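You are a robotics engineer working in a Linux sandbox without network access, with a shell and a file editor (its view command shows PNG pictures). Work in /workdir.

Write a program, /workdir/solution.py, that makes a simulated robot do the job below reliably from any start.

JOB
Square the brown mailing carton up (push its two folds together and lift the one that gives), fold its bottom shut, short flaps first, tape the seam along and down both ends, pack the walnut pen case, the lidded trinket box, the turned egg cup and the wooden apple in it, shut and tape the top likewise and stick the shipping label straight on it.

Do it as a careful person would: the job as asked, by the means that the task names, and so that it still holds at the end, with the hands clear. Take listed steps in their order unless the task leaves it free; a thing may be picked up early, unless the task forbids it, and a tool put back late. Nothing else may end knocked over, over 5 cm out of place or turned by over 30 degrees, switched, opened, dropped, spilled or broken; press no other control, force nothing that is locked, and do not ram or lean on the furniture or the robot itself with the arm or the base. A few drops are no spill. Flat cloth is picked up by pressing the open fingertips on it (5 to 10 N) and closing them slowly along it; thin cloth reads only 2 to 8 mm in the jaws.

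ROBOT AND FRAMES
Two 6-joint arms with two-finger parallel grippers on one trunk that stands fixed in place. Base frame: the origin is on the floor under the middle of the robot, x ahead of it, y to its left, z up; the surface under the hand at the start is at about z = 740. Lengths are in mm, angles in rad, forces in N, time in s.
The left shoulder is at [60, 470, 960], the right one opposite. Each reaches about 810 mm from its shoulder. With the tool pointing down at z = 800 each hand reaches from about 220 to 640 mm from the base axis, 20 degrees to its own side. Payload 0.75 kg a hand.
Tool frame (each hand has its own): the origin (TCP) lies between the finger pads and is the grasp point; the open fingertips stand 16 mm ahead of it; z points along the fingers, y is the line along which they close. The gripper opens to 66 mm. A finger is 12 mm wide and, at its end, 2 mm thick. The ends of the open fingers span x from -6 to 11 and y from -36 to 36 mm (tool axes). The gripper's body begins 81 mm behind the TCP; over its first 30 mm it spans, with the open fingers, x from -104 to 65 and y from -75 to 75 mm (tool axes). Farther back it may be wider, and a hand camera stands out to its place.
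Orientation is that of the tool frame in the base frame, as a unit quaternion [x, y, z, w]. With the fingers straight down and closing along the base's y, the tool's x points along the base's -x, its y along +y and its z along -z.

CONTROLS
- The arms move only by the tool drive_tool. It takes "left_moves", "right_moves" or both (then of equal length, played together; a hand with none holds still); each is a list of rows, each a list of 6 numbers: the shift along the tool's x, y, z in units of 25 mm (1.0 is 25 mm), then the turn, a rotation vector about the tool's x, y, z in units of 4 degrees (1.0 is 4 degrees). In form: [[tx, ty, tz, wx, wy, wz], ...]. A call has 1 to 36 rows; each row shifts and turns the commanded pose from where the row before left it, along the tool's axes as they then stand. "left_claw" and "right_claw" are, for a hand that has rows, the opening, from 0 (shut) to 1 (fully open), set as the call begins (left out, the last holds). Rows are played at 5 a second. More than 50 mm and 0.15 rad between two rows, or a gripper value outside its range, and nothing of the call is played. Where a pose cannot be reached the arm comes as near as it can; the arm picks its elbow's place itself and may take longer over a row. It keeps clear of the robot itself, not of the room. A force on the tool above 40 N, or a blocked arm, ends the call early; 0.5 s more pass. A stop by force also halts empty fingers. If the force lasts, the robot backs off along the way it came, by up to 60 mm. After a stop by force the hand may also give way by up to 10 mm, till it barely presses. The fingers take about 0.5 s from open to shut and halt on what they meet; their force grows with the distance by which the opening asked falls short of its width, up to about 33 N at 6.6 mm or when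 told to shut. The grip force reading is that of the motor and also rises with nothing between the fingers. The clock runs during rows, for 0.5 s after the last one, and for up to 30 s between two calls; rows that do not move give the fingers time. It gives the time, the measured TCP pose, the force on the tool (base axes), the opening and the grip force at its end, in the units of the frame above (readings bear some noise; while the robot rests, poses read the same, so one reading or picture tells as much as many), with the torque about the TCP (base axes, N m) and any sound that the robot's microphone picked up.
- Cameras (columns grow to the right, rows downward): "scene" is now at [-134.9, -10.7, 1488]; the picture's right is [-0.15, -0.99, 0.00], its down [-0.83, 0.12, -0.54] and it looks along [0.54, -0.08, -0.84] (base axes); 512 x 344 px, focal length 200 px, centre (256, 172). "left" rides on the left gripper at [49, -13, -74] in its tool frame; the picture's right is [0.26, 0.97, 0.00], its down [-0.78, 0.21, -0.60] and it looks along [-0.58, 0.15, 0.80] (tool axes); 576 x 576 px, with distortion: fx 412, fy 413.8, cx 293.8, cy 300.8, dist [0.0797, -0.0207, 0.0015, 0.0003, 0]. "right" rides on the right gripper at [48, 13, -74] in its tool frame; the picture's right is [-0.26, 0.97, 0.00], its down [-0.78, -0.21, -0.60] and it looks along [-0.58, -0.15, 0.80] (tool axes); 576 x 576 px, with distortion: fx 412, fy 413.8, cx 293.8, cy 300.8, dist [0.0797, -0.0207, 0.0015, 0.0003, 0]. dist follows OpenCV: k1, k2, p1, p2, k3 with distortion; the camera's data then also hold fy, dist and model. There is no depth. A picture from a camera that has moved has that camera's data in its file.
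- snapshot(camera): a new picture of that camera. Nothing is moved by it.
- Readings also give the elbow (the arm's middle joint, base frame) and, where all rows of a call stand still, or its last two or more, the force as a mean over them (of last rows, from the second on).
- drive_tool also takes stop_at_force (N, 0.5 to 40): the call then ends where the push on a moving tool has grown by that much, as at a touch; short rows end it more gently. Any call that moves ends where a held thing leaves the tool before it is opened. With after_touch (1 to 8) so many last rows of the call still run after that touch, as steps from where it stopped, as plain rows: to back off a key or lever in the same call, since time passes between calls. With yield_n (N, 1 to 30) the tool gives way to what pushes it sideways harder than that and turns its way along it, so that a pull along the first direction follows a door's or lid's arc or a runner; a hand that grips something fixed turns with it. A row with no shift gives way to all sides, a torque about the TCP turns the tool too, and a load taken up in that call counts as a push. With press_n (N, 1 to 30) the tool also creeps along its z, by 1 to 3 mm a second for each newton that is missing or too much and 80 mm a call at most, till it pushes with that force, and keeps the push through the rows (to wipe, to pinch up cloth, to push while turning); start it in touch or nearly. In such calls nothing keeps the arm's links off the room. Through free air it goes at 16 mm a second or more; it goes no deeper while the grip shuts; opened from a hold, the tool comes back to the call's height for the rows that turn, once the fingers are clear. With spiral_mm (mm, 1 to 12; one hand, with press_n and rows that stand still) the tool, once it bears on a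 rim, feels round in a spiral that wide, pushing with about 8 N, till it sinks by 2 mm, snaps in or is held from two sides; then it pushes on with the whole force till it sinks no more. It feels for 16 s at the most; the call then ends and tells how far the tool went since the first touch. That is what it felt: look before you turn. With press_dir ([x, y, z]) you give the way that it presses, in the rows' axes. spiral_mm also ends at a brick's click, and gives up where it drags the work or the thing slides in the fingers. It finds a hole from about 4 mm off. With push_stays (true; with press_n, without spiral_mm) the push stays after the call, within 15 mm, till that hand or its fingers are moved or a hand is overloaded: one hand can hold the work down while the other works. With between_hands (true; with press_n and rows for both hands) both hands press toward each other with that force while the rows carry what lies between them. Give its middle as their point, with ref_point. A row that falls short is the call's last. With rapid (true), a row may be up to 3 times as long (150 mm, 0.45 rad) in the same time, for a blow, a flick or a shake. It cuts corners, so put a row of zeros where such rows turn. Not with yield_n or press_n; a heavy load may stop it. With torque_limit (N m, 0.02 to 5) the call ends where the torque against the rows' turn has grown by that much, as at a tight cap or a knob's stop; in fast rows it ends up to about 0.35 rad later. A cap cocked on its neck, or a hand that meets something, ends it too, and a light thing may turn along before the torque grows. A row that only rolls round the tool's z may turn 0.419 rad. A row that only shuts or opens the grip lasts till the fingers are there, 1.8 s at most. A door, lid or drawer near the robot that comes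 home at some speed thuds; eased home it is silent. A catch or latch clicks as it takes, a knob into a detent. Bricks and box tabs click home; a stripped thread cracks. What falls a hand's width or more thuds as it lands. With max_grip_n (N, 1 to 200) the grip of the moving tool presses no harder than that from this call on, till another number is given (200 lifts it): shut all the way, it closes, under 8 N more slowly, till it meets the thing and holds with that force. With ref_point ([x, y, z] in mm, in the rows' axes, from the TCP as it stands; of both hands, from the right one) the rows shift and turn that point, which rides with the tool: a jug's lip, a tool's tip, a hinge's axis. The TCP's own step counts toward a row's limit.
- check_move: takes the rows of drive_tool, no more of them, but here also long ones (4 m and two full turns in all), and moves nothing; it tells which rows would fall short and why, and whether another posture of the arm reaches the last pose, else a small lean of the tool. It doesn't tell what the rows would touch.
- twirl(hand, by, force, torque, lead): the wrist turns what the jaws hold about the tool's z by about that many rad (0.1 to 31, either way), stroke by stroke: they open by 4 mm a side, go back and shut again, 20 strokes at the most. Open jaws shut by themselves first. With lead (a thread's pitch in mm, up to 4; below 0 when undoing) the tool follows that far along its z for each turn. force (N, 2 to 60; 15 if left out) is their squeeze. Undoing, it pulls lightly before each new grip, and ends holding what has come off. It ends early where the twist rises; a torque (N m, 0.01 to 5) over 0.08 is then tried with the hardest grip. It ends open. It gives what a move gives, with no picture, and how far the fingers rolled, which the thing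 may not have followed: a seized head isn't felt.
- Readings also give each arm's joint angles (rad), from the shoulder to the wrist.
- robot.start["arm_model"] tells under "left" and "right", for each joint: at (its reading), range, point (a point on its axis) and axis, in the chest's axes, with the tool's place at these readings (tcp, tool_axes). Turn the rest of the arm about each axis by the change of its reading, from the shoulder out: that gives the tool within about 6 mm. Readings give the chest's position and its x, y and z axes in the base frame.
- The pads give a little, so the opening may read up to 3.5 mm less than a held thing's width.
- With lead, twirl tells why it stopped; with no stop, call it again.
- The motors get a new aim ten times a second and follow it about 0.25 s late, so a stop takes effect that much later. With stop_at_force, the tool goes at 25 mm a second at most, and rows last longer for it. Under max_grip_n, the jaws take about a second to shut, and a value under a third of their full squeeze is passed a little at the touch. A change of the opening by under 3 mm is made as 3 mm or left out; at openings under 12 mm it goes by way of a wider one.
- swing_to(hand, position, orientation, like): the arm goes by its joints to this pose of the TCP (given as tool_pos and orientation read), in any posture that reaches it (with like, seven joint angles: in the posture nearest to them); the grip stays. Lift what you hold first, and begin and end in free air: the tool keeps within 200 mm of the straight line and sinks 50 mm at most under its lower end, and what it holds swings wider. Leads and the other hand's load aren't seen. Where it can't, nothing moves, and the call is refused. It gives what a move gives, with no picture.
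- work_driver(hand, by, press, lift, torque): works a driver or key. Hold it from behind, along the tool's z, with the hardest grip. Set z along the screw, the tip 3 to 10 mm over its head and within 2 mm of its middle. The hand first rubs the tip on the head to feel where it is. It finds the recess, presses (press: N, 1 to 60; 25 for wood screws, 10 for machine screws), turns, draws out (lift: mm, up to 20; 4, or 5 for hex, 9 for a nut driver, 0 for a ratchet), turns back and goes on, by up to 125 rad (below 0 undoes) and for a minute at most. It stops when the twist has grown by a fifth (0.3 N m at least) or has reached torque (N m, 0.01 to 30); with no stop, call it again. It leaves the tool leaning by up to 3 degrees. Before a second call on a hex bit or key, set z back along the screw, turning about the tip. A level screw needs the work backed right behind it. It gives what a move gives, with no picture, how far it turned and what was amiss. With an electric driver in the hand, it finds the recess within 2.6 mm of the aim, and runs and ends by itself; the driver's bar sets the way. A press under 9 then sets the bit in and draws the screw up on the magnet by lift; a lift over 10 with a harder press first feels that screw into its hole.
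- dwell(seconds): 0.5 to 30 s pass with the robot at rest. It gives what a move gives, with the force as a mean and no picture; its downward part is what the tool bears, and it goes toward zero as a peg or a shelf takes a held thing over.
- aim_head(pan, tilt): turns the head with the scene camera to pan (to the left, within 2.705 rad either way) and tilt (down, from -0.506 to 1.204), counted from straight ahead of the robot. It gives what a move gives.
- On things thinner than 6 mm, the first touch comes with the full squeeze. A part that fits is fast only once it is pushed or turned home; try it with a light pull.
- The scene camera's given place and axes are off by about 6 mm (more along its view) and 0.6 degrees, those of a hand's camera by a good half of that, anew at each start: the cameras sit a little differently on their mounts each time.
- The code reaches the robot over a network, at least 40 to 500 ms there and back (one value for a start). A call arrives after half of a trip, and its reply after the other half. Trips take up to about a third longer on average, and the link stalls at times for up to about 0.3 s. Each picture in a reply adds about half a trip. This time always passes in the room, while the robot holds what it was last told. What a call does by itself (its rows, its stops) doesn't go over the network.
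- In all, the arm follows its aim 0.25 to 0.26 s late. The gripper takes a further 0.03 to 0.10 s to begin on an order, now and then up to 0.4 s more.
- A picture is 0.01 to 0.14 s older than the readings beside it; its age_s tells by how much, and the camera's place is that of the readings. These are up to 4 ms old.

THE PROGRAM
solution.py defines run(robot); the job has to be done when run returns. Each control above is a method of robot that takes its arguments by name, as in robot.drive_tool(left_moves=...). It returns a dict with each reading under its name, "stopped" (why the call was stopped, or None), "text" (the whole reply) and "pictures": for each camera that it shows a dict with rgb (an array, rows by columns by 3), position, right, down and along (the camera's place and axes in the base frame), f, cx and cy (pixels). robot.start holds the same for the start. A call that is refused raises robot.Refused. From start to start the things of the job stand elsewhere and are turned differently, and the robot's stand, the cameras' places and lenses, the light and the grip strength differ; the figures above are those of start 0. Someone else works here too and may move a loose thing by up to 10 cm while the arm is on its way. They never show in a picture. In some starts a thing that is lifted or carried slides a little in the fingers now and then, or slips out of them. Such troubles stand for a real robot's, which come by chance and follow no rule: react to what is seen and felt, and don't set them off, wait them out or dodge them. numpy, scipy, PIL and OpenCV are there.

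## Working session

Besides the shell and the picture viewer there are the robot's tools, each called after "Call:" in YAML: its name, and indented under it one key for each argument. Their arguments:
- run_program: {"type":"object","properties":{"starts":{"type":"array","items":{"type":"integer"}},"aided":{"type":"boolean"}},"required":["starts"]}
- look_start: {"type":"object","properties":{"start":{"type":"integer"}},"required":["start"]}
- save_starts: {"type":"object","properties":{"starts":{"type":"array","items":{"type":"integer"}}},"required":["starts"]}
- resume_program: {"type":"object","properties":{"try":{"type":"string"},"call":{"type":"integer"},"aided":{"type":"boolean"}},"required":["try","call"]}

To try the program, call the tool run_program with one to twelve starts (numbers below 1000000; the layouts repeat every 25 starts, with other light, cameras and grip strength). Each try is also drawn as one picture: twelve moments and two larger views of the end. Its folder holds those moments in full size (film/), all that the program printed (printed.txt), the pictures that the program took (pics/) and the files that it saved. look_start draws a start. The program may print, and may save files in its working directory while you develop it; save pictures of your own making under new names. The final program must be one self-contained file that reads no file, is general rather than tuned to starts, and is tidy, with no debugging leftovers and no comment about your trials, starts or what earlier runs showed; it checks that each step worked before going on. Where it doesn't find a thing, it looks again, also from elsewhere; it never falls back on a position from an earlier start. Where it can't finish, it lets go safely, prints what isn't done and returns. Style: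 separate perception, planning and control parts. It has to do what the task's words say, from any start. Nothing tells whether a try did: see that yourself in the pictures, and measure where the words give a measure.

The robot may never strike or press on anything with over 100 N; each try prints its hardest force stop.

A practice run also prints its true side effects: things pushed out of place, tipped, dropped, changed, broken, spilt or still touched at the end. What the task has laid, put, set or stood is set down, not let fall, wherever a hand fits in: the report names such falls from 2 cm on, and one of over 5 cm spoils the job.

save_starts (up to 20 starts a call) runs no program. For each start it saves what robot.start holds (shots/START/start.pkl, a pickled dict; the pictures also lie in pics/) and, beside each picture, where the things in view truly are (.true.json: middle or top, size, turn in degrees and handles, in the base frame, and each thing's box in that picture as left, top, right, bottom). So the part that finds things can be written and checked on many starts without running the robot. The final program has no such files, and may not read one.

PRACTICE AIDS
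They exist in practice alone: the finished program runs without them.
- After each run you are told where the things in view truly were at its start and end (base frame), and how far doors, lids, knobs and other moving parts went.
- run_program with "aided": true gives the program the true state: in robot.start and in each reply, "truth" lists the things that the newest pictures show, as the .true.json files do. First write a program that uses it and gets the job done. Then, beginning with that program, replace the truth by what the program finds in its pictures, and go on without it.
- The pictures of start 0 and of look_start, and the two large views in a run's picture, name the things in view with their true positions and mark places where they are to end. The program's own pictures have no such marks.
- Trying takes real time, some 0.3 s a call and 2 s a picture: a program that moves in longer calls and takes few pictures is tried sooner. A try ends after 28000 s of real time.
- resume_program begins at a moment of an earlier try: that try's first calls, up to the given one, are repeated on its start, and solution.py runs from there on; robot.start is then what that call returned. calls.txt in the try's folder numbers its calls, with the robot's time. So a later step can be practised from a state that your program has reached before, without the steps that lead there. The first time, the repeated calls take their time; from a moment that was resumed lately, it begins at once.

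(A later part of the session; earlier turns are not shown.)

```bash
    way = cell.planner().taking_gun(pose)
    cell.go(hand, hand.arm.joints(way[-1], way.start))
    body.settle(hand)
    body.move({hand: [way[3], way[2]]}, 50)
    hand.load = (2.0, hand.load[1])
    body.move({hand: way[1]}, 40)
    hand.load = None
    body.press({hand: 0 * Z}, 2)
    cell.things["tape gun"] = pose
    let_go(cell, hand, way.gap)
    body.move({hand: way[0]})


def put_aside(cell, name, keep_free):
    """Moves a thing out of the room that is to be kept free. False if that can't be done now."""
    if name in ITEMS:
        return bool(move_item(cell, name, lambda: spots_for(cell, name, keep_free), ALL_GRIPS))
    for _, spot in spots_for(cell, name, keep_free):
        try:
            cell.planner([name]).taking_gun(spot)
        except Failed:
            continue
        take_gun(cell)
        lay_gun(cell, spot)
        return True
    return False


E
cat > src/64_carton.py <<'E'
# ======================================================================================
# The job: working on the carton
# ======================================================================================


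def slide(cell, goal):
    """Slides the flat carton to goal with two fingertips on it."""
    body = cell.body
    way = cell.planner().sliding(cell.carton.place, goal)
    hand = cell.alone(way)
    body.move({hand: way[1]}, 40)
    body.press({hand: -6 * Z})
    body.trace({hand: way[2]}, 14, (9, 9), extra=2, press=-6 * Z)
    body.press({hand: -2 * Z})
    body.move({hand: way[2].backed(60)}, 60, pushes={hand: 0 * Z})
    cell.park(hand)
    cell.track(expected=lying_carton(goal, FLAT_LEAN))


def open_out(cell, force):
    """Pushes the flat carton's folds together with force and lifts the right one till the short
    walls stand at 78 degrees. Returns with both hands on it, or False if it doesn't give."""
    body, left, right = cell.body, cell.left, cell.right
    for look in (True, False):
        stop, lift = cell.planner().squaring(cell.carton.place)
        cell.begin(stop)
        cell.begin(lift)
        if look:
            cell.track(left, right)
    place = cell.carton.place
    along = place.R[:, 0]

    def raise_fold(leans, push, speed):
        diagonal = unit(place.R @ [LONG + SHORT * np.cos(leans[-1] * DEG), 0, SHORT * np.sin(leans[-1] * DEG)])
        body.move({left: [stop[1]] * len(leans), right: [fold_pose(place, lean) for lean in leans]}, speed, rows=4,
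                  pushes={left: max(push - 3, 0.8 * push) * along - 8 * Z, right: -push * diagonal})

    body.move({left: stop_pose(place, 8, 15), right: lift[1].shifted(14 * Z)})
    body.move({left: stop_pose(place, 8, 2), right: lift[1].shifted(2 * Z)}, 40)
    body.move({left: stop[1], right: fold_pose(place, 2).shifted(3 * along)}, 20)
    body.settle(right, within=0.6)
    body.press({left: -8 * Z}, 4)
    for leans, push in (([2], 6), ([2], 13), ([7], 13)):
        raise_fold(leans, push, 20)
    before = right.pose.p
    for leans, push in (([7], force), ([10, 14], 16), ([18, 22, 26, 30], 8)):
        raise_fold(leans, push, 15)
    if not 8 < (before - right.pose.p) @ along < 45:
        raise_fold([22, 14, 7, 2], 8, 30)
        body.press({left: 0 * Z, right: 0 * Z}, 5)
        body.move({left: [stop_pose(place, 8, 2), stop[0]], right: [lift[1], lift[0]]}, 60)
        return False
    raise_fold([35, 40, 45, 50], 5, 40)
    raise_fold([57, 64, 71, 78], 3, 40)
    return True


def overfold(cell, place, first, last):
    """With the right fingers on the carton's upper fold, at lean first, folds it on to last and
    lets it spring back. Returns the lean at which it rests (all in degrees)."""
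    body, left, right = cell.body, cell.left, cell.right

    def inward(lean, force):
        return {right: -force * place.R @ [np.cos(lean * DEG), 0, np.sin(lean * DEG)]}

    def arc(start, end, count):
        return [fold_pose(place, lean, np.interp(lean, [107, 142], [55, 62])) for lean in np.linspace(start, end, count)]

    body.move({right: fold_pose(place, first + 3, 55)}, 20, rows=4, pushes=inward(first, 16))
    if left.push.any():
        body.press({left: 0 * Z})
        body.move({left: [left.aim.shifted(10 * Z - 6 * place.R[:, 0]), left.aim.backed(170)]})
    body.move({right: arc(first + 3, 92, 4)}, 40, pushes=inward(84, 12))
    body.move({right: arc(95, 106, 4)}, 40, pushes=inward(88, 4))
    body.move({right: arc(107, last, 7)}, 40, pushes={right: 0 * Z})
    body.wait(8)
    body.move({right: arc(last, 100, 6) + [fold_pose(place, lean, over).shifted(up * Z) for lean, over, up
                                           in ((90, 45, 4), (75, 35, 12), (70, 35, 70))]}, 40)
    cell.carton = lying_carton(place @ Pose([-20, 0, 0]), SQUARE)
    cell.park()
    return cell.track().lean / DEG


def square_up(cell):
    """Opens the flat carton out and folds it so far over that it springs back to square."""
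    body, right, fold_to = cell.body, cell.right, 142
    if cell.track().lean < 10 * DEG:
        if not any(open_out(cell, force) for force in (24, 28, 32)):
            raise Failed("the carton's folds don't give")
        place = cell.carton.place
        body.move({right: [fold_pose(place, 76, over) for over in (-10, 10, 30, 50)]}, 100,
                  pushes={right: -4 * place.R @ [np.cos(55 * DEG), 0, np.sin(55 * DEG)]})
        overfold(cell, place, 76, fold_to)
    for _ in range(3):
        lean, place = cell.carton.lean / DEG, cell.carton.place
        if lean > 85:
            break
        fold_to = min(fold_to + 91 - lean, 158)
        cell.go(right, right.arm.joints(fold_pose(place, lean - 8, 45).shifted(40 * Z)), FULL_GAP)
        body.move({right: [fold_pose(place, lean - 8, 45).shifted(8 * Z), fold_pose(place, lean, 55)]}, 40)
        overfold(cell, place, lean, fold_to)
    if abs(cell.carton.lean - SQUARE) > 10 * DEG:
        raise Failed("the carton doesn't stay square")


def stand_up(cell):
    """Stands the lying carton at the place of work, its near end up."""
    body, hand = cell.body, cell.right
    cell.park()
    way = cell.planner().standing_up(cell.track(flaps=[2]))
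    cell.begin(way)
    body.move({hand: way[1:3]}, 80)
    body.settle(hand)
    body.claw(0, hand)
    if not 0.5 < hand.gap < 9:
        raise Failed("the fingers missed the carton's wall")
    body.move({hand: way[3]}, 60)
    body.move({hand: way[4:-2]})
    body.move({hand: way[-2].shifted(2 * Z)}, 40)
    body.settle(hand)
    body.claw(30, hand)
    cell.carton = way.detail
    body.move({hand: way[-1]}, 80)
    cell.park()
    cell.track()


def tip_over(cell):
    """Lays the standing carton on its side, its open end toward the robot."""
    body = cell.body
    cell.park()
    ways = {cell.begin(way): way for way in cell.planner().tipping(cell.track())}

    def squeeze(index):
        return {hand: -7 * way.detail[index] for hand, way in ways.items()}

    body.move({hand: way[1].shifted(5 * way.detail[0]) for hand, way in ways.items()}, 60)
    body.settle(*ways)
    body.move({hand: way[1] for hand, way in ways.items()}, 20, rows=8, pushes=squeeze(0))
    body.move({hand: way[2] for hand, way in ways.items()}, 50)
    body.move({hand: way[3:-2] for hand, way in ways.items()}, 70, pushes=squeeze(-1))
    body.move({hand: way[-2] for hand, way in ways.items()}, 30)
    body.move({hand: way[-2].shifted(3 * way.detail[-1]) for hand, way in ways.items()}, 20, rows=6,
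              pushes=dict.fromkeys(ways, 0 * Z))
    cell.carton = cell.carton.placed(TIPPED).over().resting()
    body.move({hand: way[-1] for hand, way in ways.items()}, 60)
    cell.park()
    cell.track()


def spread_flaps(cell):
    """Bends both long flaps out, so that the gripper fits into the carton."""
    body = cell.body
    ways = {cell.begin(way): way for way in cell.planner().spreading(cell.track())}
    body.move({hand: way[1] for hand, way in ways.items()}, 60)
    body.trace({hand: way[2:] for hand, way in ways.items()}, most=(6, 10))
    body.move({hand: [way[7], way[5], way[5].shifted(50 * Z)] for hand, way in ways.items()}, 60,
              pushes=dict.fromkeys(ways, 0 * Z))
    cell.carton = cell.carton.folded(np.array([-68, 0, -68, 0]))
    cell.park()
    if cell.track(flaps=[0, 2]).flaps[0, ::2].max() > -45 * DEG:
        raise Failed("the flaps don't stay spread")


def raise_flaps(cell):
    """Brings the spread flaps upright again."""
    body = cell.body
    cell.park()
    ways = {cell.begin(way): way for way in cell.planner().raising(cell.track(flaps=[0, 2]))}
    body.move({hand: way[1] for hand, way in ways.items()}, 60)
    body.settle(*ways)
    body.claw(0, *ways)
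    if not all(0.5 < hand.gap < 9 for hand in ways):
        raise Failed("the fingers missed a flap")
    body.trace({hand: way[2:] for hand, way in ways.items()}, most=(6, 8))
    body.move({hand: way[-3] for hand, way in ways.items()}, 60, pushes=dict.fromkeys(ways, 0 * Z))
    body.claw(30, *ways)
    body.move({hand: hand.aim.backed(60) for hand in ways})
    cell.carton = cell.carton.folded(np.array([-9, 0, -9, 0]))
    cell.park()
    if cell.track(flaps=[0, 2]).flaps[0, ::2].min() < -28 * DEG:
        raise Failed("the flaps don't stay up")


def fold_flaps(cell):
    """Folds the short flaps in, and the long ones so far over them that they keep them down."""
    body, left, right = cell.body, cell.left, cell.right
    cell.park()
    carton = cell.track(flaps=[0, 2])
    shut, spread = cell.planner().folding_short(carton)
    cell.begin(spread)
    cell.begin(shut)
    body.trace({left: shut.poses, right: spread.poses})
    body.trace({right: [tip_at(carton.pose([0, -22, z]), spread[-1].R) for z in (47, 34)]}, 5)
    body.move({left: [left.aim.backed(25), left.aim.backed(100)]}, pushes={left: 0 * Z})
    cell.carton.flaps[0, 1::2] = 98 * DEG

    pinch = cell.planner().pinching_long(cell.track())
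    cell.begin(pinch)
    body.move({left: pinch[1]}, 60)
    body.settle(left)
    body.claw(0, left)
    if not 0.5 < left.gap < 9:
        raise Failed("the fingers missed the long flap")
    body.trace({left: pinch[2:-2]}, most=(6, 8))
    body.move({right: right.aim.shifted(110 * Z)}, pushes={right: 0 * Z})
    cell.carton.flaps[0, 1:] = np.array([88, 62, 88]) * DEG

    push = cell.planner().pushing_long(cell.track())
    cell.begin(push)
    body.trace({right: push[1:], left: [left.aim] * len(push[1:])}, 8, (12, 9))
    body.move({left: pinch[-2]}, 60, pushes={left: 0 * Z})
    body.claw(16, left)
    body.move({left: pinch[-1]}, 60)
    body.move({right: push[-2:3:-1] + [push[4].backed(110)]}, pushes={right: 0 * Z})
    cell.carton = cell.carton.folded(np.array([50, 88, 38, 88]))
    cell.park(right)

    press = cell.planner().pressing_long(cell.track())
    cell.begin(press)
    body.trace({left: press[1:]}, 9, (8, 10))
    body.move({left: press[-2:1:-1] + [press[2].backed(50)]}, pushes={left: 0 * Z})
    cell.carton = cell.carton.folded(np.array([50, 88, 48, 88]))


def hold_shut(cell):
    """Presses both long flaps down with the left hand, and leaves it there."""
    body, hand = cell.body, cell.left
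    way = cell.planner().holding_shut(cell.track())
    cell.begin(way)
    body.move({hand: way[1]}, 50)
    body.trace({hand: way[2:]}, 7, (6, 16), extra=2, gaps={hand: [66, 50, 38, 34]})
    if (hand.pose.p - way[-1].p)[2] > 7:
        raise Failed("the flaps don't go down")
    cell.carton = Carton(cell.carton.pose, SQUARE, cell.carton.flaps).folded(90)


E
cat > src/66_taping.py <<'E'
# ======================================================================================
# The job: tape and label
# ======================================================================================


def run_tape(cell):
    """With the gun in the right hand and the left on the flaps: tapes up the far wall, along the
    seam and down the near wall, and cuts the tape there."""
    body, left, right = cell.body, cell.left, cell.right
    cell.begin(cell.planner().taping(cell.carton))
    carton = cell.track()
    way = cell.planner().taping(carton)
    ahead, across = -carton.pose.R[:, 0], carton.pose.R[:, 1]
    out, top, rise = END + ROLLER_RADIUS, LID + ROLLER_RADIUS, way.detail
    right.point = GUN_GRIP.inverse()(ROLLER)

    def roller():
        return carton.pose.inverse()(right.pose(right.point))

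    def roll(stages, press=None):
        for stage in stages:
            right.lean_in(12, 12, press)
            body.move({right: roller_pose(carton, *stage)}, 60, rows=2)

    roll([(out + 10, -4, 110), (out + 6, -4, 120), (out + 4, -4, 120)])
    roll([(out, z, 120) for z in (-4, -4, 10, 25, 38, 48)], 3.5 * ahead)
    sideways = right.push @ across * across
    for k in range(10):
        body.move({right: roller_pose(carton, 114, 56 + 2 * k, 115)}, 40, rows=2,
                  pushes={right: (3.5 + 0.4 * k) * ahead + sideways + 2 * Z})
        if roller()[0] < 98:
            break
    else:
        raise Failed("the roller doesn't get over the edge")
    body.move({right: roller_pose(carton, roller()[0], top, 105)}, rows=2, pushes={right: sideways - 4 * Z})
    roll([(85, top, 95), (85, top, 90)], -8 * Z)
    body.press({right: sideways - 8 * Z}, 2)

    body.move({left: left.aim.shifted(30 * Z)}, 40, pushes={left: 0 * Z})
    aside = cell.planner().holding_aside(carton)
    cell.begin(aside)
    body.move({left: aside[1]}, 40)
    body.press({left: -18 * Z}, 4)

    roll([(85, top, 70)] + [(x, top, 50) for x in (85, 65, 35, 0, -35, -65, -90)] + [(-100, top, 40)], -5 * Z)
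    right.push[2] = 0
    roll([(-112, 59, rise + 12), (-out - 1, 53, rise + 5)])
    for _ in range(5):
        if roller()[0] > 4 - out:
            roll([(-out - 3, 52, rise + 5)])
    roll([(-out - 1, 40, rise)])
    roll([(-out, z, rise) for z in (32, 20, 6, -4)], -3.5 * ahead)
    roll([(-out, -4, angle) for angle in (38, 46, 55, 62)], -3.5 * ahead)
    body.move({right: way[-1]}, 30, pushes={right: 0 * Z})
    right.point = np.zeros(3)
    body.move({right: way[-1].shifted(60 * Z)}, 50)
    body.press({left: 0 * Z}, 2)
    body.move({left: left.aim.backed(90)})


def check_tape(cell):
    """Looks at the seam and at both ends."""
    cell.park()
    carton = cell.track()
    for end, hand in ((-1, cell.left), (1, cell.right)):
        outward, across = end * carton.pose.R[:, 0], carton.pose.R[:, 1]
        directions = [outward + up * Z + side * across for up in (1.0, 1.5) for side in (0, -0.4, 0.4)]
        cell.begin(cell.planner().viewing([hand.arm], carton.pose([end * (END - 15), 0, LID]), 280, directions,
                                          cell.carton_blocks()))
        view = cell.eyes.view(hand)
        cell.park(hand)
        for points in ([[end * x, 0, LID] for x in range(5, 100, 10)], [[end * END, 0, z] for z in range(24, 46, 4)]):
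            share = taped_share(view, carton, points)
            if share is not None and share < 0.5:
                raise Failed("the tape isn't on all of the seam")


def stick_label(cell):
    """Takes the label off its feeder, lays it along the seam and presses it on."""
    body = cell.body
    cell.park()
    cell.track()
    cell.seek(["label"])
    for look in (True, False):
        take, lay, press = cell.planner(["label"]).labelling(cell.things["label"], cell.carton)
        hand = cell.alone(take)
        body.settle(hand)
        if look:
            cell.look_closely("label", hand)
    body.move({hand: take[1]}, 40)
    body.settle(hand)
    body.claw(0, hand)
    body.move({hand: take[2]}, 20)
    body.move({hand: take[3]}, 40)
    cell.go(hand, lay.start)
    body.settle(hand)
    body.move({hand: lay[1:-1]}, 20)
    body.settle(hand)

    presser, goal = cell.begin(press), lay.detail
    for x in (38, 10, -15, -40):
        spot = press[1].shifted(goal.R @ [x - 38, 0, 0])
        body.move({presser: spot.shifted(24 * Z)}, 60)
        body.move({presser: spot}, 30)
        body.press({presser: -5 * Z})
        if x == 38:
            body.claw(lay.gap, hand)
            body.move({hand: hand.aim.shifted(goal.R @ [-25, 0, 2])}, 15)
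            body.move({hand: hand.aim.backed(70)})
            cell.park(hand)
        body.move({presser: spot.shifted(24 * Z)}, 30, pushes={presser: 0 * Z})
    body.move({presser: presser.aim.backed(80)})
    cell.park()


E
cat > src/70_job.py <<'E'
# ======================================================================================
# The job: its steps
# ======================================================================================


class Job:
    def __init__(self, robot):
        self.cell = Cell(robot)
        self.gun_home = None      # where the gun belongs, while it is put aside

    def steps(self):
        cell = self.cell
        return [("look round", self.look_round),
                ("make room", self.make_room),
                ("square the carton up", lambda: square_up(cell)),
                ("stand it bottom up", lambda: stand_up(cell)),
                ("fold the bottom shut", lambda: fold_flaps(cell)),
                ("tape the bottom", self.tape),
                ("tip the carton over", lambda: tip_over(cell)),
                ("stand it upright", lambda: stand_up(cell)),
                ("spread the flaps", lambda: spread_flaps(cell)),
                *[(f"pack the {name}", lambda name=name: pack(cell, name)) for name in ITEMS],
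                ("raise the flaps", lambda: raise_flaps(cell)),
                ("fold the top shut", lambda: fold_flaps(cell)),
                ("tape the top", lambda: self.tape(self.gun_home)),
                ("stick the label on", lambda: stick_label(cell))]

    def look_round(self):
        cell = self.cell
        cell.calibrate()
        cell.seek(THINGS)
        cell.fixtures = [PLATFORM, backdrop(cell.things)]

    def make_room(self):
        """Puts aside what stands in the way, and slides the carton to where both hands reach it."""
        cell = self.cell
        for _ in range(4):
            cell.park()
            start = cell.track().place
            cell.seek(THINGS)
            place, keep_free, loose = plan_workplace(cell.left.arm, cell.right.arm, cell.fixtures, cell.things, start)
            if place is start and not loose:
                return
            if "tape gun" in loose:
                self.gun_home = self.gun_home or cell.things["tape gun"]
            while loose:
                moved = next((name for name in loose if put_aside(cell, name, keep_free)), None)
                if moved is None:
                    raise Failed(f"there is no way to put the {loose[0]} aside")
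                loose.remove(moved)
            if place is not start:
                slide(cell, place)
        raise Failed("the table doesn't come clear")

    def tape(self, home=None):
        cell = self.cell
        hold_shut(cell)
        pose = take_gun(cell)
        run_tape(cell)
        cell.park(cell.left)
        lay_gun(cell, home or pose)
        check_tape(cell)

    def recover(self):
        pass

    def do(self, what, step):
        """Tries a step up to three times. False if it can't be done."""
        for _ in range(3):
            try:
                step()
                return True
            except (Failed, self.cell.body.robot.Refused) as trouble:
                print(f"Trouble with the step '{what}': {trouble}.")
                self.recover()
        return False


def run(robot):
    job = Job(robot)
    steps = job.steps()
    for index, (what, step) in enumerate(steps):
        if not job.do(what, step):
            print("Not done: " + ", ".join(what for what, _ in steps[index:]) + ".")
            return
    print("The carton is packed, taped and labelled.")
E
python3 - <<'E'
p='/workdir/src/34_finding.py'; s=open(p).read()
s=s.replace("def fit_carton(views, carton, others=(), slack=14.0, loose=()):","def fit_carton(views, carton, others=(), loose=(), slack=16.0):")
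s=s.replace("""    ones may stand at other angles.\"\"\"""","""    ones may stand at other angles, and its walls if it is open and lies on its side.\"\"\"""")
s=s.replace("    spread = [slack, slack, 0.15, 0.2 if carton.lean > 2 * FLAT_LEAN else 1e-6] + [0.3] * len(loose)\n","    shears = carton.lean > 2 * FLAT_LEAN and abs(carton.pose.R[2, 2]) < 0.5 and not carton.flaps[1].any()\n    spread = [slack, slack, 0.15, 0.2 if shears else 1e-6] + [0.3] * len(loose)\n")
open(p,'w').write(s)
E
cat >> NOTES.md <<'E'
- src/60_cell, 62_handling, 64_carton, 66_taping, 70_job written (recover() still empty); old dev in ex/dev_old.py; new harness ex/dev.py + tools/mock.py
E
tools/build.sh && wc -l solution.py
```

```text
2476 solution.py
```

```bash
cd /workdir && ls -la src ex tools && wc -l src/*
```

```text
ex:
total 156
drwxr-xr-x  2 agent agent  4096 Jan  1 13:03 .
drwxr-xr-x 11 agent agent  4096 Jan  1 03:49 ..
-rw-r--r--  1 agent agent 15968 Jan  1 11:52 dev.py
-rw-r--r--  1 agent agent 15968 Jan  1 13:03 dev_old.py
-rw-r--r--  1 agent agent  1443 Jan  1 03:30 e1.py
-rw-r--r--  1 agent agent  2018 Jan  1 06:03 e10.py
-rw-r--r--  1 agent agent  1585 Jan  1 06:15 e11.py
-rw-r--r--  1 agent agent  1558 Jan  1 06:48 e12.py
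-rw-r--r--  1 agent agent  1731 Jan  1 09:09 e13.py
-rw-r--r--  1 agent agent  1313 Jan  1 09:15 e14.py
-rw-r--r--  1 agent agent  1105 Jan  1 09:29 e15.py
-rw-r--r--  1 agent agent   820 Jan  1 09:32 e16.py
-rw-r--r--  1 agent agent   848 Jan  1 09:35 e17.py
-rw-r--r--  1 agent agent  1750 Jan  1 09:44 e18.py
-rw-r--r--  1 agent agent  1480 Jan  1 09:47 e19.py
-rw-r--r--  1 agent agent  2194 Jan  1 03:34 e2.py
-rw-r--r--  1 agent agent  1564 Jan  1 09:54 e20.py
-rw-r--r--  1 agent agent  2317 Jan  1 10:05 e21.py
-rw-r--r--  1 agent agent  2002 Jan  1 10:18 e22.py
-rw-r--r--  1 agent agent  1765 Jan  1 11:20 e23.py
-rw-r--r--  1 agent agent  1327 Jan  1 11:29 e24.py
-rw-r--r--  1 agent agent  3979 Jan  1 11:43 e25.py
-rw-r--r--  1 agent agent  1566 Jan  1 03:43 e3.py
-rw-r--r--  1 agent agent   673 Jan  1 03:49 e4.py
-rw-r--r--  1 agent agent  1190 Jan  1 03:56 e5.py
-rw-r--r--  1 agent agent  2064 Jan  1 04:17 e6.py
-rw-r--r--  1 agent agent  1614 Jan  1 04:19 e7.py
-rw-r--r--  1 agent agent  1135 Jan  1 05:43 e8.py
-rw-r--r--  1 agent agent  1150 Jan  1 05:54 e9.py
-rw-r--r--  1 agent agent  2522 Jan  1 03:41 kin.py
-rw-r--r--  1 agent agent  2594 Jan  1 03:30 lib0.py
-rw-r--r--  1 agent agent  4602 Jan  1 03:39 vis.py

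src:
total 152
drwxr-xr-x  2 agent agent  4096 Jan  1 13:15 .
drwxr-xr-x 11 agent agent  4096 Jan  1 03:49 ..
-rw-r--r--  1 agent agent  3164 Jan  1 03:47 10_geometry.py
-rw-r--r--  1 agent agent  5092 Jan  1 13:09 20_arm.py
-rw-r--r--  1 agent agent  7929 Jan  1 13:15 25_things.py
-rw-r--r--  1 agent agent 10657 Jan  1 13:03 30_camera.py
-rw-r--r--  1 agent agent  5241 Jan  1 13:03 32_calibration.py
-rw-r--r--  1 agent agent  7456 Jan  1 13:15 34_finding.py
-rw-r--r--  1 agent agent  4391 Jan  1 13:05 40_paths.py
-rw-r--r--  1 agent agent  7513 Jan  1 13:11 42_routes.py
-rw-r--r--  1 agent agent  5303 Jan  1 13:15 44_poses.py
-rw-r--r--  1 agent agent 18855 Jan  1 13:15 46_planner.py
-rw-r--r--  1 agent agent 10962 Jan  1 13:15 50_control.py
-rw-r--r--  1 agent agent  7182 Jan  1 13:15 60_cell.py
-rw-r--r--  1 agent agent  5655 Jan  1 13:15 62_handling.py
-rw-r--r--  1 agent agent 10530 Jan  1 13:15 64_carton.py
-rw-r--r--  1 agent agent  4794 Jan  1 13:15 66_taping.py
-rw-r--r--  1 agent agent  3380 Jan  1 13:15 70_job.py

tools:
total 52
drwxr-xr-x  2 agent agent 4096 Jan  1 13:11 .
drwxr-xr-x 11 agent agent 4096 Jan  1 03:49 ..
-rwxr-xr-x  1 agent agent  202 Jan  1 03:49 build.sh
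-rwxr-xr-x  1 agent agent  150 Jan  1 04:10 last.sh
-rw-r--r--  1 agent agent 1892 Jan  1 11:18 lay.py
-rw-r--r--  1 agent agent 3251 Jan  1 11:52 mock.py
-rw-r--r--  1 agent agent  852 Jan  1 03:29 mont.py
-rw-r--r--  1 agent agent 1519 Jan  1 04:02 off.py
-rw-r--r--  1 agent agent 1745 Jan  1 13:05 slots.py
-rw-r--r--  1 agent agent 2581 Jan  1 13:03 tc.py
-rw-r--r--  1 agent agent 1472 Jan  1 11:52 tv.py
-rw-r--r--  1 agent agent  912 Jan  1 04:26 vm.py
-rw-r--r--  1 agent agent  483 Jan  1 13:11 why.py
   117 src/10_geometry.py
   110 src/20_arm.py
   167 src/25_things.py
   202 src/30_camera.py
   116 src/32_calibration.py
   135 src/34_finding.py
    88 src/40_paths.py
   152 src/42_routes.py
   109 src/44_poses.py
   309 src/46_planner.py
   226 src/50_control.py
   147 src/60_cell.py
   160 src/62_handling.py
   237 src/64_carton.py
   115 src/66_taping.py
    86 src/70_job.py
  2476 total
```

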